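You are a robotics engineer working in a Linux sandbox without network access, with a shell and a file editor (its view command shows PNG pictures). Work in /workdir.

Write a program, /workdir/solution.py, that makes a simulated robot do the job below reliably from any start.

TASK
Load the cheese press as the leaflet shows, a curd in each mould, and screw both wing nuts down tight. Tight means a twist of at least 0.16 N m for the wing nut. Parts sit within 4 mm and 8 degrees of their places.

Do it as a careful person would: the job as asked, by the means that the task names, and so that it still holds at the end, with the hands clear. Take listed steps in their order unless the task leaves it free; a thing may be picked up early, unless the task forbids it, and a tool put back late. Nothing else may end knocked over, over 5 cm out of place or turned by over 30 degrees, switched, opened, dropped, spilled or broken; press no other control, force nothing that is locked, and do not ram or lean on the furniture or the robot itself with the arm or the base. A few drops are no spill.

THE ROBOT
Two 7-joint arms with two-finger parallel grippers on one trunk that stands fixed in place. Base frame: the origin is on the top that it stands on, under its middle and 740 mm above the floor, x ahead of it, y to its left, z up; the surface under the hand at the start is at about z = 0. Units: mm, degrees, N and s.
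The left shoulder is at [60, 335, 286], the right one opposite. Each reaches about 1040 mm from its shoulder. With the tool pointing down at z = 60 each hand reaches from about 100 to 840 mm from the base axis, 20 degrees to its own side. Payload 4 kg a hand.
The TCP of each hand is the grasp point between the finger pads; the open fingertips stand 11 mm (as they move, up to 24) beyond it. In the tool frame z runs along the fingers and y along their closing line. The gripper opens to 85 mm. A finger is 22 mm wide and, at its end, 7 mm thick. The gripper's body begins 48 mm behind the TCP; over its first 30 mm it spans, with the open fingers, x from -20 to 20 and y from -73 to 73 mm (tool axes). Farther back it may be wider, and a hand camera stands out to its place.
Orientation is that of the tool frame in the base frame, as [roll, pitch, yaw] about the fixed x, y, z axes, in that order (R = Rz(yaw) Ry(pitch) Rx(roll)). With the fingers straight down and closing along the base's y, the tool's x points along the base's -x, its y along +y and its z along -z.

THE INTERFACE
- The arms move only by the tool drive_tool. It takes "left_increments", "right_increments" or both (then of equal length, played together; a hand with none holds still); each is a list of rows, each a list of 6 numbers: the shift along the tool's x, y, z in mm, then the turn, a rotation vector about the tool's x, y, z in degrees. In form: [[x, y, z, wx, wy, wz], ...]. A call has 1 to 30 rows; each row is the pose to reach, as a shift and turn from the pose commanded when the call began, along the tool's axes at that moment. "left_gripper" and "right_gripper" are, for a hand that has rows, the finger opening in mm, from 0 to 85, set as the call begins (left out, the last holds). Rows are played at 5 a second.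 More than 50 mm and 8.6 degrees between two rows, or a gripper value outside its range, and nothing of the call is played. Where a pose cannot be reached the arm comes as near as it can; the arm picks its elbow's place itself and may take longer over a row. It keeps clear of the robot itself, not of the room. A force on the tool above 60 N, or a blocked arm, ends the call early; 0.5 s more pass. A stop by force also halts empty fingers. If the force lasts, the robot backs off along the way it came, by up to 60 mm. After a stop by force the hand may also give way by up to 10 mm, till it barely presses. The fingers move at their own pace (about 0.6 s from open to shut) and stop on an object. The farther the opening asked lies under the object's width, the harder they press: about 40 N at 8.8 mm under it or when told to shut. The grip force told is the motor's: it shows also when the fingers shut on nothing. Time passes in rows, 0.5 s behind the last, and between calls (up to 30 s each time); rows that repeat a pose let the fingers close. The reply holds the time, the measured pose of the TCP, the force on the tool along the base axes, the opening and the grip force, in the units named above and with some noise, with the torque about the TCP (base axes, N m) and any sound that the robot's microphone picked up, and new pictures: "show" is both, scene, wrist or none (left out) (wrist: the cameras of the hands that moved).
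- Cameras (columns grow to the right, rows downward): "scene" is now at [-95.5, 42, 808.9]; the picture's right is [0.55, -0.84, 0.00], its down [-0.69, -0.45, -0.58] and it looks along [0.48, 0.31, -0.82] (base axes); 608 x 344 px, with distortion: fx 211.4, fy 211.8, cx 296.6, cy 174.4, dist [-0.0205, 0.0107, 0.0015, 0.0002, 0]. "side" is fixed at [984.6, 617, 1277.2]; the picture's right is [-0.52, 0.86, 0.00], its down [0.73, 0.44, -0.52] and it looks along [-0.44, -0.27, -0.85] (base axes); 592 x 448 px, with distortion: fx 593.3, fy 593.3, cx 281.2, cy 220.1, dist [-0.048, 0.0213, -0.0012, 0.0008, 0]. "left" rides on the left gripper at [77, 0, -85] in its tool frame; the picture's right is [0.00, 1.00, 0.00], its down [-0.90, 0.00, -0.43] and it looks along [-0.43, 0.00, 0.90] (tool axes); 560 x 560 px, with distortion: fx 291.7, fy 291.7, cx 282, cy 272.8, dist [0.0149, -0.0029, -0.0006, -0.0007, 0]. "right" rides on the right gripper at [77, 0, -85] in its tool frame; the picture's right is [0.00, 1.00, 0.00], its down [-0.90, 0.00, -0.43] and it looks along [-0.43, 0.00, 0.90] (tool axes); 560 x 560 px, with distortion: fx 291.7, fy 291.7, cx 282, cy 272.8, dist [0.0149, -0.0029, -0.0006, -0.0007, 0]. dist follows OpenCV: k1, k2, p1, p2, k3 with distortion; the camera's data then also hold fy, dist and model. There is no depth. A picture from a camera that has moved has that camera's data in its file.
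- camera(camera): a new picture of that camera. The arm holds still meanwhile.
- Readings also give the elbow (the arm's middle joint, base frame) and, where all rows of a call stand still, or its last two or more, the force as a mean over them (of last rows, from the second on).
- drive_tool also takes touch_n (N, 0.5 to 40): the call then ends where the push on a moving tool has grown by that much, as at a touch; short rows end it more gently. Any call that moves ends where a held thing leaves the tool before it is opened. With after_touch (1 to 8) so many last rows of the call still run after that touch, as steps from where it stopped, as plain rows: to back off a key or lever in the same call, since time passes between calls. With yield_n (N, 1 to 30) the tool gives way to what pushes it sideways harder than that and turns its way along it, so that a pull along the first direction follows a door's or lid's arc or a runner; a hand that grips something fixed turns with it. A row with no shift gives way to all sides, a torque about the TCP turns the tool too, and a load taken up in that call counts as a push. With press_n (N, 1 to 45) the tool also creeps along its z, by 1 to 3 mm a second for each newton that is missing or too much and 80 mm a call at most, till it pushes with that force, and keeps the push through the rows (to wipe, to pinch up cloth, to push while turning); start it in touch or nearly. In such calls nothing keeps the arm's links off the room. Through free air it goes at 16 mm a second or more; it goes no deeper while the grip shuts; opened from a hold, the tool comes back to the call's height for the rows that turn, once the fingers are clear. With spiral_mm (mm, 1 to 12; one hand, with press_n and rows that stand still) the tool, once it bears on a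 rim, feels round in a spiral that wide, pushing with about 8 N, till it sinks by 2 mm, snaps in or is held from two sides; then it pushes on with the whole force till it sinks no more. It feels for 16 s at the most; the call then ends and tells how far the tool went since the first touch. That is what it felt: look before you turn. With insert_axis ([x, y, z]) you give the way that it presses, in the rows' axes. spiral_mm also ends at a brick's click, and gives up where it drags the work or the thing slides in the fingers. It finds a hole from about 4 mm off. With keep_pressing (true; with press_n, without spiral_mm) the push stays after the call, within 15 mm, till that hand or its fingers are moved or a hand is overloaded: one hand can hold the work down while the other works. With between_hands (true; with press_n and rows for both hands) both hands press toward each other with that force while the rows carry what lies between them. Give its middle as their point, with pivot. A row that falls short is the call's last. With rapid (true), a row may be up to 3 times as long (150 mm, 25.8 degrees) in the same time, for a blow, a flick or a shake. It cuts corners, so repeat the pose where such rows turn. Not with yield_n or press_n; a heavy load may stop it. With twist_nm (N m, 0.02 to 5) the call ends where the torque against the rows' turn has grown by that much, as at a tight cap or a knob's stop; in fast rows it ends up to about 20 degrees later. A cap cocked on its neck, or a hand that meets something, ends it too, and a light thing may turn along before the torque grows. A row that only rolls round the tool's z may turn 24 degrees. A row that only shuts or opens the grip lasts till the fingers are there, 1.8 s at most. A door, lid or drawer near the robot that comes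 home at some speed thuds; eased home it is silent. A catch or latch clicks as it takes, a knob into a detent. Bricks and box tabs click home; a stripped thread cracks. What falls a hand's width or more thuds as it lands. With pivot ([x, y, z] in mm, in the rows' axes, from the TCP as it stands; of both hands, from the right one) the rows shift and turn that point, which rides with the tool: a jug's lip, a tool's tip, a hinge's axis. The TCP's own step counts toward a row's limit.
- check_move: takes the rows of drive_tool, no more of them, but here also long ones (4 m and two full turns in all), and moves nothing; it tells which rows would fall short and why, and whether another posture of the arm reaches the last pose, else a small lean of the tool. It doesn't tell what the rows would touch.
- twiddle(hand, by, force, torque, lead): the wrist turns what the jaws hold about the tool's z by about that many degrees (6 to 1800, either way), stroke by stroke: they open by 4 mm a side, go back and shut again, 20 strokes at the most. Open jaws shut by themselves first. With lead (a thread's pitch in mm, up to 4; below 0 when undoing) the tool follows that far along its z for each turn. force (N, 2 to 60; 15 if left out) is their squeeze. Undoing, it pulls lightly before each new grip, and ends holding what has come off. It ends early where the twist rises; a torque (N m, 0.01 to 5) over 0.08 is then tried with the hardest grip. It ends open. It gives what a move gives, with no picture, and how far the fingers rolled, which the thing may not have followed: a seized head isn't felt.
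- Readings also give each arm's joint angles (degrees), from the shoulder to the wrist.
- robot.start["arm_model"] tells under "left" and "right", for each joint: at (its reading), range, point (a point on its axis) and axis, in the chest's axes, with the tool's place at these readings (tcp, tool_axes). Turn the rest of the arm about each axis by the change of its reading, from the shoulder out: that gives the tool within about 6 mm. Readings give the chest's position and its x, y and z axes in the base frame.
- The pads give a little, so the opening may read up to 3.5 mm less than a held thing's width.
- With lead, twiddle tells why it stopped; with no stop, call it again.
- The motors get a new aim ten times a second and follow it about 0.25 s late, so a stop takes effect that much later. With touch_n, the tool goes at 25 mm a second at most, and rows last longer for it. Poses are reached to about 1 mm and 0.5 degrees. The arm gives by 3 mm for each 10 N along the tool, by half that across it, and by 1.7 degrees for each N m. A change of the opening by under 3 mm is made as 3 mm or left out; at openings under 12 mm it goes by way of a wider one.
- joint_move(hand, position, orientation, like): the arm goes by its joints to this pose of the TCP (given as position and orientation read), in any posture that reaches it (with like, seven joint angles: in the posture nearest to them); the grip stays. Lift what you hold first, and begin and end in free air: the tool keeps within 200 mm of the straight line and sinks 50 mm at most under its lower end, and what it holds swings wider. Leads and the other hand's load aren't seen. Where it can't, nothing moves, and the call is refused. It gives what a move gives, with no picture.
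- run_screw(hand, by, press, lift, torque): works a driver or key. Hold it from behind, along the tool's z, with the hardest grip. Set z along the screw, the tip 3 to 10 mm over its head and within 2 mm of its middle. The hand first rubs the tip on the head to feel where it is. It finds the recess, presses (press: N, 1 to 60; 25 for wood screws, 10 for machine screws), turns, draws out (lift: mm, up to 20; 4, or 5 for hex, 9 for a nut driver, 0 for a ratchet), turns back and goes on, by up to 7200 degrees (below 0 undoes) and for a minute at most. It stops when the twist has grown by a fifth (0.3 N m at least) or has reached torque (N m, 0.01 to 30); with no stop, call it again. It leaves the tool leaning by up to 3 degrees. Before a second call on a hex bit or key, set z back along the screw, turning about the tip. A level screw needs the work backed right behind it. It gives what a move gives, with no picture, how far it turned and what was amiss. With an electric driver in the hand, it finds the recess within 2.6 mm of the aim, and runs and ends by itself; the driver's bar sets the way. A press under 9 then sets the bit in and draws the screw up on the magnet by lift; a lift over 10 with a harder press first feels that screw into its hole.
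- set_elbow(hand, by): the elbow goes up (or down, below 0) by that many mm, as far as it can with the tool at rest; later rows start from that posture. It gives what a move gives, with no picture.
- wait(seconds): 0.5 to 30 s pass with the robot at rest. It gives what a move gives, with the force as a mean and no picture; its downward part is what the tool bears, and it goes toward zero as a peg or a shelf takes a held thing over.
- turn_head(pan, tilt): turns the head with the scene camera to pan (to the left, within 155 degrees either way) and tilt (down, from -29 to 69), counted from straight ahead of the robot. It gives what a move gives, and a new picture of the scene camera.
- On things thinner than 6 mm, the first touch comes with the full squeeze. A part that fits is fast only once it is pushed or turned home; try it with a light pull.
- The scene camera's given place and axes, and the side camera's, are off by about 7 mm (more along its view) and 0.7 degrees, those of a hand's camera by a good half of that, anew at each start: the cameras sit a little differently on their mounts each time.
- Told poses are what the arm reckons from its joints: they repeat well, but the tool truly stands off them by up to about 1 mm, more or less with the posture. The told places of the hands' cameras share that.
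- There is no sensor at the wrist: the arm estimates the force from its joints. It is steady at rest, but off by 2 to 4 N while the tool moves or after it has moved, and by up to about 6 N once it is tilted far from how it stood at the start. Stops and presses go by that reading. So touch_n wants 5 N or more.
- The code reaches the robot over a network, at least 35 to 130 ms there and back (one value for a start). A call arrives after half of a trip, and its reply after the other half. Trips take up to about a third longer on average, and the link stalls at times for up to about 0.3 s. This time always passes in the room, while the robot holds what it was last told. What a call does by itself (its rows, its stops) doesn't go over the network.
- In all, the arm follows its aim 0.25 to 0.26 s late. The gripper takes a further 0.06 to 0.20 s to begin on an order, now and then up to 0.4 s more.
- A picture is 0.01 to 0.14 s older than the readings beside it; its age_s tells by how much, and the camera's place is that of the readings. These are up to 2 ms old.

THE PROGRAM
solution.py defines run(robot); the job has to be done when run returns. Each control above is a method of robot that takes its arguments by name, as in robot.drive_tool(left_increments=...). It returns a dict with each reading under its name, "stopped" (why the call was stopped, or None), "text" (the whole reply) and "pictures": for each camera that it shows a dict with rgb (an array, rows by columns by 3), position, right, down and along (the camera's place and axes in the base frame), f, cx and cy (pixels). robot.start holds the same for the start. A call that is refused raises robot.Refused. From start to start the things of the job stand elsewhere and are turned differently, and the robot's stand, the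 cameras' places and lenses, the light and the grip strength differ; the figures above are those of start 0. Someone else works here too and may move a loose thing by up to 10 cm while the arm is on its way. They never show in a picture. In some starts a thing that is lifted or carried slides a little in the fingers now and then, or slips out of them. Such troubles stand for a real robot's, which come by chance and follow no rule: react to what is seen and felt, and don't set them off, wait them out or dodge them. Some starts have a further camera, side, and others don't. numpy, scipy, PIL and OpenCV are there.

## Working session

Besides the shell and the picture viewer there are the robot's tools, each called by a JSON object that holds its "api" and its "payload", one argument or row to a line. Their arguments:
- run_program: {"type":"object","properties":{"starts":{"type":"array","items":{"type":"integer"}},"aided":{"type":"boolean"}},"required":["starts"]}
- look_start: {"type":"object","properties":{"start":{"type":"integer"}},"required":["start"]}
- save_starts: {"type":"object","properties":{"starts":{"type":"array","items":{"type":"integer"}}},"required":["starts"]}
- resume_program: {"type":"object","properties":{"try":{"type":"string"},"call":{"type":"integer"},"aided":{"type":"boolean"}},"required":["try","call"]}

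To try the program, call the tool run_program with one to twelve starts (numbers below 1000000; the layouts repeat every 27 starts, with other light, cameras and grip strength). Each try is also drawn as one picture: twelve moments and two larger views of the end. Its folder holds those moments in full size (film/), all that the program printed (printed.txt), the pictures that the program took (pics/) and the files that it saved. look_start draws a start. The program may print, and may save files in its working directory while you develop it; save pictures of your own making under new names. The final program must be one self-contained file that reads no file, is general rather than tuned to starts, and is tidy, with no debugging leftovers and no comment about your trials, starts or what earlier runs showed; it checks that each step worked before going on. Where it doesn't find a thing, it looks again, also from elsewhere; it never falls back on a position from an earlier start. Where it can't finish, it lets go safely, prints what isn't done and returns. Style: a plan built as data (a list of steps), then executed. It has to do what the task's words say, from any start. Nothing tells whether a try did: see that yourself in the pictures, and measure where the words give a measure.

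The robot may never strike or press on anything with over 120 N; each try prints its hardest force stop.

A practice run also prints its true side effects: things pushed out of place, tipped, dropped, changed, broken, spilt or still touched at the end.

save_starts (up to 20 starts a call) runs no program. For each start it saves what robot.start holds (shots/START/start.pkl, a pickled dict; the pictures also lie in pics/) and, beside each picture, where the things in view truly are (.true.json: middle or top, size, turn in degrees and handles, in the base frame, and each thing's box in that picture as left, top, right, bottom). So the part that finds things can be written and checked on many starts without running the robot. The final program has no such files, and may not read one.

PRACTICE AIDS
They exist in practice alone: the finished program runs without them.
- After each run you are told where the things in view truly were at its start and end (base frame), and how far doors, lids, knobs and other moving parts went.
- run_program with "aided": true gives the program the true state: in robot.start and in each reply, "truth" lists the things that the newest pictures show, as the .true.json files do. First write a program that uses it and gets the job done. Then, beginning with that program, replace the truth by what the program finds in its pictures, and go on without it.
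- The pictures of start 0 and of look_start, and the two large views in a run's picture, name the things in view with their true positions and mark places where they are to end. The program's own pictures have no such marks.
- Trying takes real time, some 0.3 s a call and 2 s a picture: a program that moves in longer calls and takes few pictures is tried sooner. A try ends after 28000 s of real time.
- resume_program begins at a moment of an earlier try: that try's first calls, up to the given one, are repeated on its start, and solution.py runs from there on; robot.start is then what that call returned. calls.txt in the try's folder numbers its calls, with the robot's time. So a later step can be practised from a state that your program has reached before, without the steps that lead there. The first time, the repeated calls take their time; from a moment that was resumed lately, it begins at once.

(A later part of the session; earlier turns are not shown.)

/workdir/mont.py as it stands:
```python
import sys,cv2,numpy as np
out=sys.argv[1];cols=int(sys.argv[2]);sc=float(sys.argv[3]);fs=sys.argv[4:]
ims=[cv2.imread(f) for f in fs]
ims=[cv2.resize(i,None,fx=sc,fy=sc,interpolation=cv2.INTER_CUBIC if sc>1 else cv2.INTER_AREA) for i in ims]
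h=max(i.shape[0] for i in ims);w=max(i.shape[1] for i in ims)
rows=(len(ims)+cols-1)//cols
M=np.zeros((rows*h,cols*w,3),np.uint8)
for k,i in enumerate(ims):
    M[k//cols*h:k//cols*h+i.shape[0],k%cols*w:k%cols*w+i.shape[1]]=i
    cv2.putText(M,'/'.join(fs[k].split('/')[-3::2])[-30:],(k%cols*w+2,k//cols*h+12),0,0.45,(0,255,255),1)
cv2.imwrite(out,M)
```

```bash
cd /workdir && sed -n 330,382p src/h_job.py; cat src/g_bench.py; cat src/e_scene.py
```

```text
    def tighten(self, step):
        """Screws a nut down. Returns whether it is down and tight; a nut that has come off is fitted anew."""
        nut = self.scene.placed[step.name]
        if self.run_down(nut, step.z):
            return nut.pose[2, 3] < step.z + 2 or self.in_place(step, nut)
        if not self.in_place(step, nut):
            del self.scene.placed[step.name]
            self.done = {other for other in self.done if other.name != step.name}
        raise Trouble("it does not come tight")

    def seated(self, step, part, views):
        """The part, fitted to the views as if it sat at its place."""
        self.scene.fit_press(views, self.scene.placed["base"])
        if step.kind is CURD:
            return curd_in(self.scene.placed[step.onto], views, self.scene.besides(part))
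        seen = Thing(part.kind, pose_of(self.planner.seat(step)[:3, 3], turn(bearing(part.pose[:3, 0]) * UP)))
        fit([seen], views, self.scene.besides(part), on_level(3, 10))
        return seen

    def near_place(self, step, part):
        seat = Thing(part.kind, self.planner.seat(step))
        return (np.linalg.norm(part.middle[:2] - seat.middle[:2]) < 4 and part.tilt < 8
                and abs(part.corners[:, 2].max() - seat.corners[:, 2].max()) < 3)

    def in_place(self, step, part):
        """Looks where the part has ended up, from more sides where one leaves a doubt. Returns whether it is in place."""
        views, others = [self.look()], self.scene.besides(part)
        seen = self.seated(step, part, views)
        if seen.score < step.sure or not self.near_place(step, seen):
            views += self.views_of(seen.middle, 2)
            seen = self.seated(step, part, views)
        if seen.score < step.sure and step.kind is not CURD:        # in its mould a curd has no room to lean
            askew = right_way_round(rock(seen, views, others), views, others)
            seen = askew if askew.score > seen.score + 0.15 else seen
        part.pose = seen.pose
        if seen.score < 0.7 * step.sure:
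            self.track_down(part)
        if not self.near_place(step, part):
            return False
        part.pose = pose_of([*part.middle[:2], self.planner.seat(step)[2, 3]], turn(bearing(part.pose[:3, 0]) * UP))
        return True


def run(robot):
    job = Job(robot, PLAN)
    try:
        job.carry_out()
        print("The press is loaded and both wing nuts are tight.")
    except Exception as trouble:
        print(f"Stopped: {trouble}. Not done: {', '.join(map(str, job.pending))}.")
    with suppress(Trouble):
        job.empty_hand()
        job.park()
# ---------------------------------------------------------------- travelling, looking and searching

# Wrist radius, azimuth toward the other arm, twist and lean of the views from which the table is surveyed.
SURVEY = [(380, -35, 0, 0), (400, -30, -70, 15), (470, -30, 0, 25), (470, -4, 0, 25), (470, 22, 0, 25),
          (560, 0, 0, 40), (560, 25, 0, 40), (450, 48, 0, 25), (380, 68, 0, 0), (400, 35, 110, 0),
          (380, 38, 0, 0), (400, 35, -100, 0), (380, 0, 0, 0)]
# Further views, far across, for an arm that has to look for both.
ACROSS = [(600, 45, 0, 20), (600, 50, -45, 45), (600, 66, 0, 45), (600, 66, -50, 20), (600, 66, 50, 20)]
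SURVEY_HEIGHT, SEARCH_HEIGHT = 315.0, 265.0


class Bench:
    """The arms and cameras at the table. One arm works at a time, while the other is parked."""

    def __init__(self, robot):
        self.link = Link(robot)
        self.arms = [Arm(self.link, side) for side in ("left", "right")]
        self.eyes = {"scene": Eye(7, 0.7), **{arm.side: Eye(3, 0.4, arm.blind) for arm in self.arms}}
        self.scene = Scene([arm.shoulder for arm in self.arms])
        self.planner = Planner(self.scene, self.arms)
        self.working = self.arms[0]
        self.grasp = None       # how the working hand holds its part
        self.astray = None      # a thing that was not where it should be
        self.vouched = None     # a thing that a search has found where it had been missed
        self.dent = 0.0         # how much thinner earlier grips may have left the curd of this step

    def look(self):
        """A new view from the working hand."""
        arm = self.working
        view = View(self.link.call("camera", camera=arm.side)["pictures"][arm.side], self.eyes[arm.side], arm.pose)
        if self.grasp:
            view.load = [Thing(self.grasp.part.kind, arm.pose @ self.grasp.held)]
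        return view

    def travel(self, arm, goal, opening=None):
        """Takes the hand to the goal by a free way, with what it holds."""
        if arm is not self.working:
            self.park()
            self.working = arm
        grasp = self.grasp
        opening = grasp.hold.width if grasp else opening or arm.opening
        try:
            poses = self.way_to(goal, opening)
            cramped = opening > arm.opening and self.planner.room(arm, [arm.aim, *poses], opening).min() < 0
            arm.cruise(poses, None if grasp or cramped else opening)
        except Blocked:
            self.planner.shun(arm, goal)
            raise
        if cramped and not grasp:
            arm.grip(opening)

    def way_to(self, goal, opening):
        """A way that the working arm can follow. An empty hand first goes to its parking place where that helps."""
        arm, grasp = self.working, self.grasp
        if not grasp:
            with suppress(Blocked):
                if arm.strain() < 30:
                    return arm.checked(self.planner.route(arm, arm.aim, goal, opening))
            self.park()
        return arm.checked(self.planner.route(arm, arm.aim, goal, opening, grasp and grasp.load))

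    def rise(self, height):
        """Lifts the working hand straight up toward this height, as far as there is room."""
        arm = self.working
        lift = self.planner.headroom(arm, arm.aim, arm.opening, height - arm.aim[2, 3])
        if lift > 0:
            arm.move(shifted(arm.aim, lift * UP), 25)

    def park(self):
        """Takes the working arm out of the way and restores its posture."""
        arm = self.working
        if np.linalg.norm(arm.aim[:3, 3] - arm.parking[:3, 3]) > 10:
            try:
                arm.cruise(self.planner.route(arm, arm.aim, arm.parking, arm.opening))
            except Trouble:
                arm.play(straight(arm.aim, shifted(arm.aim, max(0, SURVEY_HEIGHT - arm.aim[2, 3]) * UP), 25), touch_n=12)
                if arm.aim[2, 3] < SEARCH_HEIGHT:
                    raise
                arm.swing_to(arm.parking)
        for _ in range(6 * (arm.strain() > 12)):
            with suppress(Trouble):
                return arm.swing_to(arm.parking)

    def round_of_views(self, twist=0.0):
        """Views from high over the whole table, as far as it is seen to reach."""
        views, arms = [], [arm for arm in self.arms if not arm.blind]
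        for arm in arms:
            self.park()
            self.working, first = arm, len(views)
            for radius, azimuth, turned, lean in SURVEY if len(arms) > 1 else SURVEY[:7] + ACROSS + SURVEY[7:]:
                pose = arm.from_polar([radius, -arm.mirror * azimuth, SURVEY_HEIGHT, -arm.mirror * (turned + twist), lean])
                if len(views) > first:
                    chart = Chart(views, *TABLE_BOUNDS, self.scene.robot, cell=10)
                    if chart.at(chart.inside_table(), pose[:3, 3]) < -40:
                        continue
                if self.planner.room(arm, pose, 85) > 0:
                    arm.play(arm.arc(arm.aim, pose), 85, rest=2)
                    views.append(self.look())
            arm.play(arm.arc(arm.aim, arm.parking))
        return views

    def survey(self):
        """Finds the press and all its parts."""
        for arm in self.arms:
            arm.move(shifted(arm.aim, max(0, 370 - arm.aim[2, 3]) * UP))
            arm.swing_to(arm.parking)
        views = [View(self.link.call("turn_head", pan=0, tilt=60)["pictures"]["scene"], self.eyes["scene"])]
        for twist in (0, 35):
            views += self.round_of_views(twist)
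            self.scene.take_stock(views, self.eyes.values())
            if not self.scene.missing():
                break
        if not self.scene.of(BASE):
            raise Lost("the press base was not found")
        self.scene.placed["base"] = self.scene.of(BASE)[0]

    def views_of(self, point, count):
        """Views of a place from different sides."""
        views = []
        for arm, pose in self.planner.viewpoints(point, self.working, max(SEARCH_HEIGHT, point[2] + 75)):
            if len(views) < count and all(view.pose[:3, 2] @ pose[:3, :3] @ CAMERA[1] < 0.87 for view in views):
                with suppress(Trouble):
                    self.travel(arm, pose, 85)
                    views.append(self.look())
        return views

    def find(self, kind, around, instead=None):
        """Looks for a thing, first round a place and then ever farther."""
        self.rise(SEARCH_HEIGHT)
        views = []
        for stage, (radius, least) in enumerate([(160, CLEAR_MERIT), (330, 0.3), (900, 0.25), (900, 0)]):
            if stage == 0:
                views += self.views_of(around, 3)
                self.scene.catch_up(views, around, radius, instead)
            elif stage == 1:
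                places = around * [1, 1, 0] + 170 * level(np.arange(0, 360, 72))
                views += [view for place in places[self.scene.on_table(places) > 0] for view in self.views_of(place, 1)]
            else:
                views += self.round_of_views(35 * (stage - 2))
            found = self.scene.search(kind, views, around, radius, instead)
            if found and merit(found) > least:
                return found
        raise Lost(f"the {kind.name} was not found")

    def doubt(self, thing):
        """Notes that a thing was not met where it was expected."""
        self.astray = thing
        self.scene.missed.append(replace(thing))

    def miss(self, thing):
        """Breaks off because a view doesn't show the thing, unless several views have just shown it there."""
        if thing is not self.vouched and not self.working.blind:
            self.doubt(thing)
            raise Trouble(f"the {thing.kind.name} is not where it was")

    def track_down(self, thing):
        """Finds a thing that is no longer where it was."""
        found = self.find(thing.kind, thing.middle, thing)
        self.astray, self.vouched = None, thing if np.linalg.norm(found.middle - thing.middle) < 3 else None
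        self.scene.relocate(thing, found.pose)
        self.scene.lay_flat(thing)


# ---------------------------------------------------------------- what stands where

SMALL_PARTS = (FOLLOWER, CURD, MOULD, NUT, WASHER, SPRING)
LONG_PARTS = (TRAY, BAR)
BOARDS = (SLATE, PEG_BOARD)
LEAST_MERIT, CLEAR_MERIT = 0.17, 0.35
TABLE_BOUNDS = (-200, -1000), (1300, 1000)


def clash(thing, others):
    """How deep the thing would reach into the others."""
    depth, points = -1.0, np.r_[thing.corners, [thing.middle]]
    for other in others:
        apart = np.linalg.norm(other.middle - thing.middle)
        if other.kind is thing.kind and apart < 0.8 * thing.kind.radius:
            return np.inf
        if apart < other.kind.radius + thing.kind.radius:
            depth = max(depth, -other.distance(points, 1).min(), -thing.distance(other.middle[None], 1)[0])
    return depth


def merit(thing):
    return thing.score * thing.look


def rock(thing, views, others):
    """Tries whether the thing fits the views better when it leans on something."""
    views = [view for view in views if view.shows(thing.corners).any()]
    top = np.r_[thing.middle[:2], thing.corners[:, 2].max()]
    tilts = [np.zeros(3), *(18 * level(np.arange(0, 360, 60)))]
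    tries = [replace(thing, pose=nudged(thing.pose, top, np.r_[0, 0, 2, tilt])) for tilt in tilts]
    for other in tries:
        fit([other], views, others, LOOSE, (5, 3, 2, 2))
        other.score -= 0.02
    return max([thing, *tries], key=merit)


def propped(thing, others):
    """The thing as it would come to rest on the others if it were let down from above."""
    points, heights = carry(thing.pose, thing.kind.feelers), np.arange(0, 170, 2)
    foot = np.r_[thing.middle[:2], points[:, 2].min()]
    columns = points[:, None] * [1, 1, 0] + (heights[:, None] + 1) * UP
    filled = np.any([other.distance(columns, 3.0) < 2 for other in others], axis=0)
    tops = np.where(filled[:, -1], 0, (filled * heights).max(1))
    *slope, height = linprog(UP, -((points - foot) * [1, 1, 0] + UP), -tops, bounds=(None, None)).x
    return replace(thing, pose=nudged(thing.pose, foot, np.r_[0, 0, height - foot[2], swing(UP, unit(UP - [*slope, 0]))]))


def drain_holes(mould, views):
    """How clearly the views show a ring of dark spots just over the mould's floor."""
    normals = level(np.arange(0, 360, 4)) @ mould.pose[:3, :3].T
    points = mould.pose[:3, 3] + 29 * normals + np.arange(6, 13)[:, None, None] * mould.axis
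    dips = [np.zeros(100)]
    for view in views:
        brightness = sample(view.tones, view.project(points)[0])[..., 0]
        beside = np.minimum(np.roll(brightness, 2, 1), np.roll(brightness, -2, 1))
        facing = (unit(view.pose[:3, 3] - points) * normals).sum(-1) > 0.5
        dips.append((beside - brightness)[facing & view.shows(points)])
    return min(0.2, 30 * np.clip(np.concatenate(dips) - 0.02, 0, 0.2).mean())


def coils(spring, views, others):
    """How well fine texture fills the spring's outline in the views and leaves the strips beside it bare."""
    along, across = (grid.ravel() for grid in np.meshgrid(np.linspace(-16, 16, 7), (-16, -5, 0, 5, 16)))
    sums, counts, beside = np.zeros(2), np.ones(2), (np.abs(across) > 9).astype(int)
    for view in views:
        origin = view.pose[:3, 3]
        points = spring.middle + np.c_[along, across] @ [spring.axis, unit(np.cross(spring.axis, origin - spring.middle))]
        weight = view.shows(points) * (300 / np.linalg.norm(origin - spring.middle)) ** 4
        for other in others:        # some things show such texture themselves, also from behind the spring
            weight *= ~other.hides(origin, points + (other.kind in (MOULD, SPRING, WASHER)) * (points - origin))
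        sums += np.bincount(beside, weight * sample(view.tones, view.project(points)[0])[:, 3])
        counts += np.bincount(beside, weight)
    return sums / counts @ [1, -1]


def right_way_round(thing, views, others):
    """The thing, turned end for end where it is a mould that fits the views better so, or where its ends are alike."""
    other = thing.reversed()
    if thing.kind is MOULD:
        fit([other], views, others, on_level(1, FIXED), (2, 2))
        return max(thing, other, key=lambda mould: mould.score + drain_holes(mould, views))
    return other if thing.kind.reversible and thing.tilt > 100 else thing


def curd_in(mould, views, others):
    """A curd, fitted to the views as if it lay in the mould. That counts for less where the mould's rim doesn't show."""
    curd, mould = Thing(CURD, shifted(mould.pose, 4 * UP)), replace(mould)
    fit([curd], views, others, on_level(3, 10))
    fit([mould], views, (), on_level(1.5, FIXED), (4, 3, 2))
    return replace(curd, score=curd.score * min(1, mould.score / 0.7))


def curd_on(mould, views, others):
    """A curd, fitted to the views as if it had caught on the mould's rim."""
    tries = [Thing(CURD, pose_of(mould.pose[:3, 3] + 66 * UP, turn(tilt))) for tilt in 14 * level(np.arange(0, 360, 45))]
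    for curd in tries:
        fit([curd], views, others, LOOSE, (8, 5, 3, 2))
        curd.look = curd.score
    return max(tries, key=merit)


def spot(kind, chart, others, where, rests=None, supports=(0.0,), slack=LOOSE, reaches=(5, 3, 2, 2)):
    """Things of this kind in the chart's views, the likeliest first."""
    guesses = [guess for rest in rests or kind.rests for support in supports
               for guess in chart.guesses(kind, rest, support, kind.count + 1, where)]
    guesses = [guess for guess in sorted(guesses, key=lambda guess: -guess.look) if clash(guess, others) < 9][:10]
    for guess in guesses:
        fit([guess], [view for view in chart.views if view.shows(guess.corners).any()], others, slack, reaches)
        if kind is SPRING and guess.tilt > 10:
            guess.look = coils(guess, chart.views, others)
    found = []
    for guess in sorted(guesses, key=merit, reverse=True):
        if len(found) < kind.count and merit(guess) > LEAST_MERIT / 2 and clash(guess, found) < 4.5:
            if kind in SMALL_PARTS and kind is not SPRING and (guess.score < 0.7 or 5 < guess.tilt % 90 < 85):
                guess = rock(guess, chart.views, others)
            if merit(guess) > LEAST_MERIT and clash(guess, [*others, *found]) < 4.5:
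                found.append(right_way_round(guess, chart.views, others))
    return found


def spot_askew(kind, chart, others, where):
    """Long things of this kind that lie across others, judged by their edges alone."""
    guesses = [guess for rest in kind.rests for support in range(0, 150, 14)
               for guess in chart.guesses(kind, rest, support, 3, where)]
    guesses = [propped(guess, others) for guess in sorted(guesses, key=lambda guess: -guess.look)[:16]]
    for guess in guesses:
        fit([guess], [view for view in chart.views if view.shows(guess.corners).any()], others, LOOSE, (16, 10, 6, 4, 3, 2))
        guess.look = guess.score ** 2
    return [guess for guess in guesses if merit(guess) > LEAST_MERIT and clash(guess, others) < 4.5]


def spot_leaflet(views, others):
    """The leaflet on its stand: a slanted sheet that all views show as white, with nothing white round it."""
    chart = Chart(views, *TABLE_BOUNDS, others, cell=8)
    across, along = np.meshgrid([-228, *np.linspace(-198, 198, 9), 228], [-18, *np.linspace(12, 285, 6), 315])
    points = carry(SHEET, np.stack([across, along, 0 * along], -1))
    signs = np.where((np.abs(across) < 210) & (np.abs(along - 148) < 148), 1, -1)
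    layers = [blur(chart.layer("white", row[0, 2]), 1) for row in points]
    places = np.c_[chart.cells().reshape(-1, 2), np.zeros(layers[3].size)][np.argsort(-blur(layers[3], 12).ravel())[:3000]]
    guesses = []
    for rotation in turn(np.arange(0, 360, 5)[:, None] * UP):
        looks = sum(chart.at(layer, places[:, None] + row @ rotation.T) @ sign for layer, row, sign in zip(layers, points, signs))
        guesses.append(Thing(LEAFLET, pose_of(places[looks.argmax()], rotation), look=looks.max() / (signs > 0).sum()))
    guesses = sorted(guesses, key=lambda guess: -guess.look)[:8]
    for guess in guesses:
        fit([guess], views, others, on_level(), (20, 12, 8, 5, 3, 3))
    return max(guesses, key=merit)


class Scene:
    """All that is known to stand on the table."""

    def __init__(self, shoulders):
        self.robot = [Thing(MAST, np.eye(4))] + [Thing(COLUMN, pose_of(shoulder * [1, 1, 0])) for shoulder in shoulders]
        self.things, self.placed, self.missed = [], {}, []
        self.grid, self.margin = Chart([], *TABLE_BOUNDS, cell=4), None

    def of(self, *kinds):
        return [thing for thing in self.things if thing.kind in kinds]

    def loose(self, *kinds):
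        return [thing for thing in self.of(*kinds) if thing not in self.placed.values()]

    def besides(self, *things):
        return [thing for thing in self.robot + self.things if thing not in things]

    def missing(self):
        return [kind for kind in (BASE, LEAFLET, *LONG_PARTS, *SMALL_PARTS) if len(self.of(kind)) < kind.count]

    def on_table(self, points):
        """How far inside the table's edge the points lie."""
        return self.grid.at(self.margin, points)

    def take_stock(self, views, eyes):
        """Finds everything in a round of views, and learns on the way how the cameras sit."""
        self.things = []
        near = [view for view in views if view.on_hand]
        chart = Chart(near, *TABLE_BOUNDS, self.robot, self.grid.cell)
        table, self.margin = chart.table(), chart.inside_table()
        for kind in (BASE, BAR, FOLLOWER, *BOARDS):
            guesses = chart.guesses(kind, kind.rests[0], 0, kind.count, table & chart.vacant(self.things))
            self.things += [guess for guess in guesses if guess.look > 0.35]
        fit(self.things, views, self.robot, on_level(), (14, 10, 6, 4, 3, 2), eyes)
        self.things = [thing for thing in self.things if thing.score > 0.35]
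        leaflet, cells = spot_leaflet(views, self.robot), chart.cells()[table]
        self.things = self.of(BASE, *BOARDS) + ([leaflet] if leaflet.look > 0.1 else [])
        chart = Chart(near, cells.min(0), cells.max(0), self.robot + self.of(LEAFLET))
        table = chart.table()
        for kind in (BAR, *SMALL_PARTS[:-1], TRAY, SPRING):
            where = table & chart.vacant([thing for thing in self.things if thing.kind not in BOARDS])
            self.things += spot(kind, chart, self.besides(), where, kind.rests[:2 if kind in SMALL_PARTS else 1],
                                (0, 8) if kind in SMALL_PARTS else (0,))
        flat = [thing for thing in self.things if self.lay_flat(thing) and thing.kind not in (SPRING, NUT, LEAFLET)]
        fit(flat, views, self.besides(*flat), on_level(), (3, 2, 2), eyes)
        for thing in self.of(*SMALL_PARTS):
            self.refine(thing, near)

    def heights(self, thing):
        """The heights of the level surfaces that the thing could rest on."""
        heights = [0.0]
        for other in self.besides(thing, *self.robot):
            for solid in other.kind.solids if other.tilt < 5 else ():
                top = carry(other.pose, solid.corners)[:, 2].max()
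                if other.distance(np.array([[*thing.middle[:2], top - 1]]))[0] < 0:
                    heights.append(top)
                heights += [carry(other.pose, hole.corners)[:, 2].min() for hole in solid.holes
                            if hole.bore_distance(carry(inverse(other.pose), thing.middle)) < 0]
        return np.array(heights)

    def flattened(self, thing):
        """The thing as it would rest freely on what is under it."""
        tilt = min(thing.kind.tilts, key=lambda tilt: abs(tilt - thing.tilt))
        flat, wings = thing, thing.pose[:3, 0]
        if thing.kind is NUT and tilt > 100:
            flat = flat.turned(swing(wings, level(bearing(wings))))
        flat = flat.turned(swing(flat.axis, turn(tilt * level(bearing(flat.axis) + 90)) @ UP))
        gaps = self.heights(thing) - flat.corners[:, 2].min()
        return Thing(thing.kind, shifted(flat.pose, gaps[np.abs(gaps).argmin()] * UP))

    def lay_flat(self, thing):
        """Sets the thing exactly on what it rests on, unless it seems to lean on something."""
        flat = self.flattened(thing)
        if flat.axis @ thing.axis < 0.9:
            return False
        outline = carry(flat.pose, flat.kind.edges[:, 0]) * [1, 1, 0] + 4 * UP
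        alone = all(other.distance(outline, 5.0).min() > 3 for other in self.besides(thing))
        rise = flat.corners[:, 2] - thing.corners[:, 2]
        if alone or (np.ptp(rise) < 5.5 and abs(rise.mean()) < 3):
            thing.pose = flat.pose
        return thing.pose is flat.pose

    def refine(self, thing, views, reaches=(3, 2, 2)):
        """Fits a loose thing to the views, flat or leaning. Returns whether they show it."""
        others, lead = self.besides(thing), 0.2 if self.lay_flat(thing) else 0.04
        flat, leaning = self.flattened(thing), replace(thing)
        roll = 10 if thing.kind is NUT and abs(flat.tilt - 90) < 1 else FIXED
        shift = 30 if thing.kind in SMALL_PARTS else 1       # the ends of a long thing may be out of view
        fit([flat], views, others, (shift, shift, FIXED, roll, FIXED, 30), reaches, axes=turn(bearing(flat.axis) * UP))
        fit([leaning], views, others, (30, 30, 1, 4, 4, 30) if thing.kind in SMALL_PARTS else on_level(shift), reaches)
        lowest = leaning.corners[:, 2].min()
        if lowest < 5 and thing.kind in SMALL_PARTS:
            leaning.pose = shifted(leaning.pose, -lowest * UP)
            fit([leaning], views, others, (30, 30, FIXED, 0.3, 0.3, 30), reaches)
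        best = right_way_round(flat if flat.score + lead > leaning.score else leaning, views, others)
        thing.pose, thing.score = best.pose, best.score
        return thing.score + coils(thing, views, others) > 0.8 if thing.kind is SPRING else thing.score > 0.42

    def fit_press(self, views, support):
        """Fits the press with all that is on it to the views, and then the support alone, which has some play.
        Returns False if the views should show the press and don't."""
        groups = []
        for slack, reaches in ((0.3, (5, 3, 2, 2)), (10, (16, 10, 5, 3, 2))):
            groups.append([replace(thing) for thing in self.placed.values()])
            fit(groups[-1], views, self.besides(*self.placed.values()), on_level(slack, slack), reaches, as_one=True)
        still, pushed = ([thing.score for thing in group] for group in groups)
        if max(*still, *pushed) < 0.4:
            return max(thing.sight for thing in groups[0]) < 25
        self.relocate(self.placed["base"], groups[int(sum(pushed) > 1.15 * sum(still))][0].pose)
        if support.kind is not BASE:
            seen = replace(support)
            fit([seen], views, self.besides(support), on_level(0.15, 0.1), (3, 2, 2))
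            if seen.score > 0.45:
                support.pose = seen.pose
        return True

    def relocate(self, thing, pose):
        """Notes a new pose of a thing. What is fitted to the press goes along with its base."""
        if thing.kind is BASE:
            if pose[:3, 0] @ thing.pose[:3, 0] < 0:
                pose = pose @ pose_of(rotation=turn(180 * UP))
            for part in self.placed.values():
                if part is not thing:
                    part.pose = pose @ inverse(thing.pose) @ part.pose
        thing.pose = pose

    def catch_up(self, views, around, radius, sought):
        """Follows up the small parts round a place that have been knocked away from where they were."""
        for thing in self.loose(*SMALL_PARTS):
            if thing is not sought and np.linalg.norm((thing.middle - around)[:2]) < radius:
                before = thing.pose
                found = not self.refine(thing, views) and self.search(thing.kind, views, thing.middle, radius, thing)
                thing.pose = found.pose if found and merit(found) > CLEAR_MERIT else before

    def search(self, kind, views, around, radius, instead=None):
        """Looks for a thing of this kind that isn't among the known ones, in any way that it may have come to rest.
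        A find counts for less where such a thing has been missed before."""
        chart = Chart(views, around[:2] - radius, around[:2] + radius, self.robot + self.of(LEAFLET))
        where = self.on_table(chart.cells()) > 0
        others = self.besides(instead, *(self.placed.values() if kind is BASE else ()))
        if kind is BASE:
            return max(spot(kind, chart, others, where, None, (0,), on_level(), (14, 8, 5, 3, 2)), key=merit, default=None)
        found = spot(kind, chart, others, where, None, (0, 8), LOOSE, (8, 5, 3, 2))
        on_press = where & ~chart.vacant(self.of(BASE))
        if on_press.any():
            tops = {round(thing.corners[:, 2].max() / 6) * 6 for thing in self.placed.values() if thing.kind is not BASE}
            found += spot(kind, chart, others, on_press, None, (37, *tops), LOOSE, (8, 5, 3, 2))
        if kind is CURD:
            curds = [way(mould, views, others) for mould in self.of(MOULD) for way in (curd_in, curd_on)]
            known = [other for other in others if other.kind is CURD]
            found += [curd for curd in curds if merit(curd) > LEAST_MERIT and clash(curd, known) < 4.5]
        if kind in LONG_PARTS and all(thing.score < 0.8 for thing in found):
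            found += spot_askew(kind, chart, others, where)
        for thing in found:
            thing.look *= 0.6 ** sum(gone.kind is kind and np.linalg.norm(gone.middle - thing.middle) < 8 for gone in self.missed)
        return max(found, key=merit, default=None)
```

```bash
cd /workdir && for r in 2058 2061; do ls runs/053_start$r/pics/*.png | xargs -n1 basename | tr '\n' ' '; echo; done; cat st.py | head -70; sed -n 1,140p src/f_plan.py
```

```text
000_left.png 000_right.png 000_scene.png 000_side.png 007_scene.png 009_left.png 011_left.png 014_left.png 016_left.png 018_left.png 021_left.png 023_left.png 026_left.png 028_left.png 031_left.png 033_left.png 037_right.png 039_right.png 042_right.png 044_right.png 046_right.png 049_right.png 051_right.png 054_right.png 056_right.png 059_right.png 061_right.png 069_left.png 071_left.png 085_left.png 087_left.png 100_left.png 105_left.png 107_left.png 123_left.png 137_left.png 148_right.png 150_right.png 160_right.png 172_right.png 175_right.png 177_right.png 196_right.png 203_right.png 212_left.png 214_left.png 236_left.png 239_left.png 249_left.png 259_right.png 261_right.png 272_right.png 278_right.png 282_right.png 284_right.png 299_right.png 309_right.png 315_right.png 317_right.png 338_left.png 340_left.png 351_left.png 361_left.png 366_left.png 367_left.png 371_left.png 373_left.png 381_left.png 390_left.png 397_right.png 399_right.png 415_right.png 426_right.png 437_left.png 439_left.png 452_left.png 461_left.png 464_left.png 466_left.png 481_left.png 492_left.png 496_left.png 498_left.png 521_right.png 524_right.png 535_right.png 547_right.png 621_left.png 623_left.png 651_right.png 653_right.png 666_right.png 682_right.png 
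000_left.png 000_right.png 000_scene.png 000_side.png 007_scene.png 010_left.png 013_left.png 015_left.png 017_left.png 020_left.png 022_left.png 025_left.png 027_left.png 030_left.png 032_left.png 037_right.png 040_right.png 042_right.png 045_right.png 047_right.png 049_right.png 052_right.png 054_right.png 057_right.png 059_right.png 062_right.png 064_right.png 074_right.png 077_right.png 092_right.png 101_right.png 108_left.png 110_left.png 126_left.png 139_left.png 152_right.png 154_right.png 167_right.png 180_right.png 189_left.png 191_left.png 208_left.png 218_left.png 224_left.png 226_left.png 245_left.png 248_left.png 255_left.png 259_left.png 261_left.png 271_left.png 277_left.png 287_right.png 289_right.png 302_right.png 309_right.png 313_right.png 315_right.png 329_right.png 338_right.png 343_right.png 349_right.png 354_right.png 360_right.png 365_right.png 368_right.png 371_right.png 374_right.png 378_right.png 382_right.png 391_left.png 393_left.png 406_left.png 417_left.png 419_left.png 428_left.png 433_left.png 434_left.png 437_left.png 439_left.png 451_left.png 459_left.png 468_right.png 470_right.png 483_right.png 491_right.png 497_right.png 499_right.png 512_right.png 523_right.png 528_right.png 530_right.png 540_right.png 548_right.png 552_right.png 554_right.png 575_right.png 577_right.png 591_right.png 604_right.png 677_right.png 679_right.png 701_left.png 703_left.png 729_right.png 731_right.png 744_right.png 758_right.png 
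from dev import *
import pickle
KINDS={k.name:k for k in NAMES.values()}
class Run:
    def __init__(s,run):
        s.run='runs/'+run if '/' not in run else run
        s.S=pickle.load(open(s.run+'/states.pkl','rb'))
        s.files=[f for f in sorted(glob.glob(s.run+'/pics/*.png'),key=lambda f:int(f.split('/')[-1].split('_')[0])) if not f.split('/')[-1].startswith('000')]
        s.eyes=new_eyes(); s.by={x['pic']:x for x in s.S}
        n=[x['pic'] for x in s.S if x['by'][0]=='round_of_views'][:26:2]
        for p in n: s.view(p)
    def view(s,pic):
        x=s.by[pic]; f=s.files[pic-1]; assert x['side'] in f,(f,x['side'])
        eye=s.eyes[x['side']]; eye.mount=x['mount'].copy(); v=View(picture(f),eye,x['tool']); v.x=x
        if x['held']: v.load=[Thing(KINDS[x['held'][0]],x['tool']@x['held'][1])]
        return v
    def scene(s,pic):
        sc=Scene([np.array([60,335,286.]),np.array([60,-335,286.])])
        for k,p,n in s.by[pic]['things']:
            t=Thing(KINDS[k],p.copy()); sc.things.append(t)
            if n: sc.placed[n]=t
        sc.margin=np.full((500,375),100,np.float32)
        return sc
    def true(s,pic,thing):
        c=[t for t in s.by[pic]['truth'] if NAMES[t['name']] is thing.kind]
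        return min(c,key=lambda t:np.linalg.norm(thing.middle-t['centre'])) if c else None
def overlay(v,things,others,centre,half,size=560,reach=3):
    uv,l=v.project(centre); sc=size/(2*half)
    im=cv2.resize(v.rgb[...,::-1].copy(),None,fx=sc,fy=sc,interpolation=cv2.INTER_CUBIC)
    for t in things:
        tr=trace(t,v,[o for o in [*things,*others] if o is not t],reach)
        if tr is None: continue
        for (u,w),o,s in zip(v.project(tr[0])[0],tr[2],tr[3]):
            c=(128,128,128) if s<.3 else (0,255,0) if abs(o)<.7 else (0,0,255) if o>0 else (255,0,0)
            cv2.circle(im,(int(((u+.5)*sc-.5)*8),int(((w+.5)*sc-.5)*8)),10,c,-1,shift=3)
    return cv2.getRectSubPix(im,(size,size),tuple(map(float,(uv+.5)*sc-.5)))
def ortho(v,pose,z,xr,yr,s=6):
    X,Y=np.meshgrid(np.arange(xr[0],xr[1],1/s),np.arange(yr[1],yr[0],-1/s))
    im=sample(v.rgb,v.project(carry(pose,np.stack([X,Y,X*0+z],-1)))[0])[...,::-1].copy()
    for x in range(xr[0],xr[1],5):
        cv2.line(im,(int((x-xr[0])*s),0),(int((x-xr[0])*s),6),(0,255,255))
        if x%10==0: cv2.putText(im,str(x),(int((x-xr[0])*s)-8,18),0,.4,(0,255,255))
    for y in range(yr[0],yr[1],5):
        cv2.line(im,(0,int((yr[1]-y)*s)),(6,int((yr[1]-y)*s)),(0,255,255))
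        if y%10==0: cv2.putText(im,str(y),(8,int((yr[1]-y)*s)+4),0,.4,(0,255,255))
    return im
# ---------------------------------------------------------------- the job as data

@dataclass(frozen=True, eq=False)
class Step:
    """What is done with a part, and where that leaves it on the thing that an earlier step has set."""
    action: str
    name: str
    kind: Kind
    onto: str
    x: float            # along the thing it goes onto
    z: float            # the part's underside over that thing's
    entry: float = 0.0  # how far over its place it first meets what guides it
    fall: float = 1.0   # how far over its place it is let go; below 0 it is pressed in lightly
    give: float = 2.5   # how much higher than that the hand may come to rest
    push: float = 6.0   # the force with which it is pushed on after it was held up
    jogs: tuple = ()    # how far the open fingers go to and fro, try by try, to shake it down if it hangs
    sure: float = 0.6   # the share of its edges that shows at a glance that it is in place

    def __str__(self):
        return f"{self.action} the {self.name}"

    @property
    def snug(self):
        """Whether the part can perch on a low rim without that being felt."""
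        return self.fall < 0

    @property
    def over(self):
        """The height over the point of letting go from which the part is lowered."""
        return self.entry - self.fall + 25


PLAN = [
    Step("fit", "tray", TRAY, "base", 0, 35, entry=9, fall=-1.5, give=6.5, sure=0.8),
    Step("fit", "first mould", MOULD, "tray", -MOULD_X, 4, entry=5, fall=-1.5, give=3.7),
    Step("fit", "second mould", MOULD, "tray", MOULD_X, 4, entry=5, fall=-1.5, give=3.7),
    Step("fit", "first curd", CURD, "first mould", 0, 4, entry=66, fall=34.5, sure=0.4),
    Step("fit", "second curd", CURD, "second mould", 0, 4, entry=66, fall=34.5, sure=0.4),
    Step("fit", "first follower", FOLLOWER, "first mould", 0, 58, entry=12),
    Step("fit", "second follower", FOLLOWER, "second mould", 0, 58, entry=12),
    Step("fit", "bar", BAR, "base", 0, 141, entry=76, fall=18.5, give=12, push=12, jogs=(7.5, 9, 9, 11, 11), sure=0.72),
    Step("fit", "first spring", SPRING, "base", -ROD_X, 161, entry=56, give=16),
    Step("fit", "second spring", SPRING, "base", ROD_X, 161, entry=56, give=16),
    Step("fit", "first washer", WASHER, "base", -ROD_X, 201, entry=16, give=7, sure=0.7),
    Step("fit", "second washer", WASHER, "base", ROD_X, 201, entry=16, give=7, sure=0.7),
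    Step("fit", "first wing nut", NUT, "base", -ROD_X, ROD_TOP - 1, entry=1, sure=0.45),
    Step("tighten", "first wing nut", NUT, "base", -ROD_X, 209, sure=0.45),
    Step("fit", "second wing nut", NUT, "base", ROD_X, ROD_TOP - 1, entry=1, sure=0.45),
    Step("tighten", "second wing nut", NUT, "base", ROD_X, 209, sure=0.45),
]


@dataclass(frozen=True)
class Hold:
    """The pads close to `shut` on a part this wide, between two heights along its axis."""
    width: float
    shut: float
    low: float
    high: float
    lean: float = 65.0          # how far the hand may lean against the part's axis as it fits it
    sides: tuple = (0.0,)       # how far beside the part's axis the pads meet


UPRIGHT_HOLDS = {
    TRAY: Hold(2.7, 0, 7, 20, 25, (43.6, -43.6)),
    MOULD: Hold(58, 51, 45, 70, 35),
    CURD: Hold(48, 43.4, 35, 54, 25),
    FOLLOWER: Hold(24, 14, 21, 44, 35),
    BAR: Hold(36, 26, 3, 20, 45),
    SPRING: Hold(18, 8, 20, 40),
    WASHER: Hold(28, 18, 1.2, 8, 45),
    NUT: Hold(19, 9, 1.5, 12.5, 4),
}
LYING_HOLDS = {
    MOULD: Hold(58, 51, 30, 46, 0),
    CURD: Hold(48, 43.4, 21, 37, 0),
    FOLLOWER: Hold(24, 14, 24, 38, 0),
    SPRING: Hold(18, 8, 16, 32),
    WASHER: Hold(28, 18, 0, 8, 0),
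    NUT: Hold(48, 38, 11, 27, 0),
}
SELF_RIGHTING = {MOULD: 15, CURD: 15, FOLLOWER: 30, WASHER: 30}
PITCH, START_TURN, STROKE, WING_PLAY = 1.5, 270.0, 208.0, 28.0
LEAST_TWIST, TIGHT = 0.16, 0.45
STRADDLE, CLEAR_OF_WINGS = 25.0, 62.0


# ---------------------------------------------------------------- planning

FIRST_LOOK, HOVER, LIFT, SAG = 120.0, 55.0, 25.0, 10.0
PADS = 18
CAMERA = np.array([[77, 0, -85], [-0.43, 0, 0.9]])
LEANS = (0, 12, -12, 24, -24, -35, 35, 45, -45, 55, 62)


def hand_balls(opening):
    """Balls (x, y, z, radius) that cover the hand, in the tool's axes; the first PADS are the fingertips."""
    y, tip = opening / 2, fingertip(opening)
    pads = [(x, y + 3.5, tip - z, 3.5) for x in (-7.5, 0, 7.5) for z in (3.5, 11, 19)]
    finger = [(x, *ball) for x in (-5, 5) for ball in
              [(y + 8, tip - 29, 8), (y + 18, tip - 45, 12), (y / 2 + 36, tip / 2 - 58, 16), (53, -66, 18)]]
    finger += [(x, y / 2 + 12, tip / 2 - 60, 8) for x in (-12, 12)]
    body = [(0, y, -70, 22) for y in (-18, 18)] + [(0, 0, -100, 38), (0, 0, -130, 38)]
    body += [(0, 0, z, 47) for z in (-165, -205, -250, -300)]
    body += [(48, 0, -100, 16), (72, 0, -92, 20), (87, 0, -92, 20), (-38, 0, -90, 20), (-38, 0, -106, 20)]
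    body += [(x, y, -146, 20) for x in (45, 70) for y in (-28, 0, 28)]
    mirror = np.array([1, -1, 1, 1])
    return np.r_[pads, pads * mirror, finger, finger * mirror, body]


def hand_over_table(pose, opening):
    """How far the hand could still go down."""
    balls = hand_balls(opening)
    return (carry(pose, balls[:, :3])[:, 2] - balls[:, 3] - np.where(np.arange(len(balls)) < PADS, 0.5, 3.5)).min()


def pad_place(lean, low, high, width):
    """Where the TCP is, ahead and up from a part's axis, when leaning pads cover it best from low to high."""
    x, z = np.meshgrid(np.linspace(-11, 11, 12), fingertip(width) - np.linspace(0, 30, 31))
    c, s = np.cos(np.radians(lean)), np.sin(np.radians(lean))
    ahead, up = x * c + z * s, x * s - z * c
    height = low - up.min()
    return -ahead[height + up <= high].mean(), height


def lying_grip(part, point, heading, lean, width):
    """Where the TCP is when the pads cover this point of a lying part."""
    low = max(point[2] - 9, part.corners[:, 2].min() + 1.2)
    forward, height = pad_place(lean, low, max(2 * point[2] - low, low + 2), width)
    return np.r_[(point + forward * level(heading))[:2], height]


@dataclass
class Grasp:
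    arm: Arm
    part: Thing
    pose: np.ndarray
    held: np.ndarray        # the part's pose in the tool's axes
    hold: Hold
    opening: float
```

View /workdir/runs/053_start2057/pics/389_right.png

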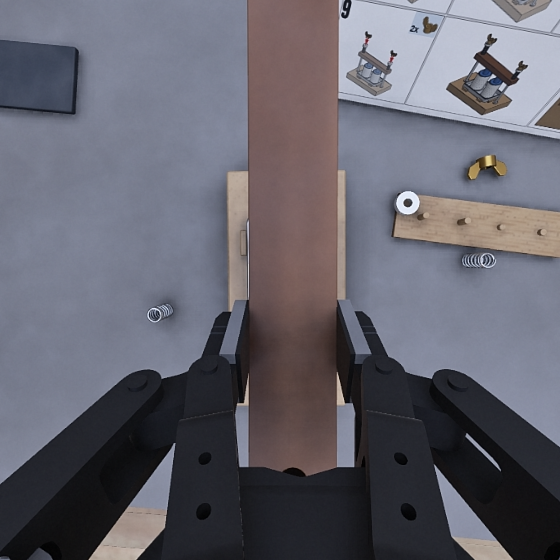

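```bash
cd /workdir/runs && python3 /workdir/mont.py /tmp/m.png 4 0.6 053_start2058/pics/340_left.png 053_start2058/pics/351_left.png 053_start2057/pics/376_right.png 053_start2057/pics/389_right.png 053_start2061/pics/{315,329,338,343,365,368,371,374}_right.png
```

```text
(no output)
```

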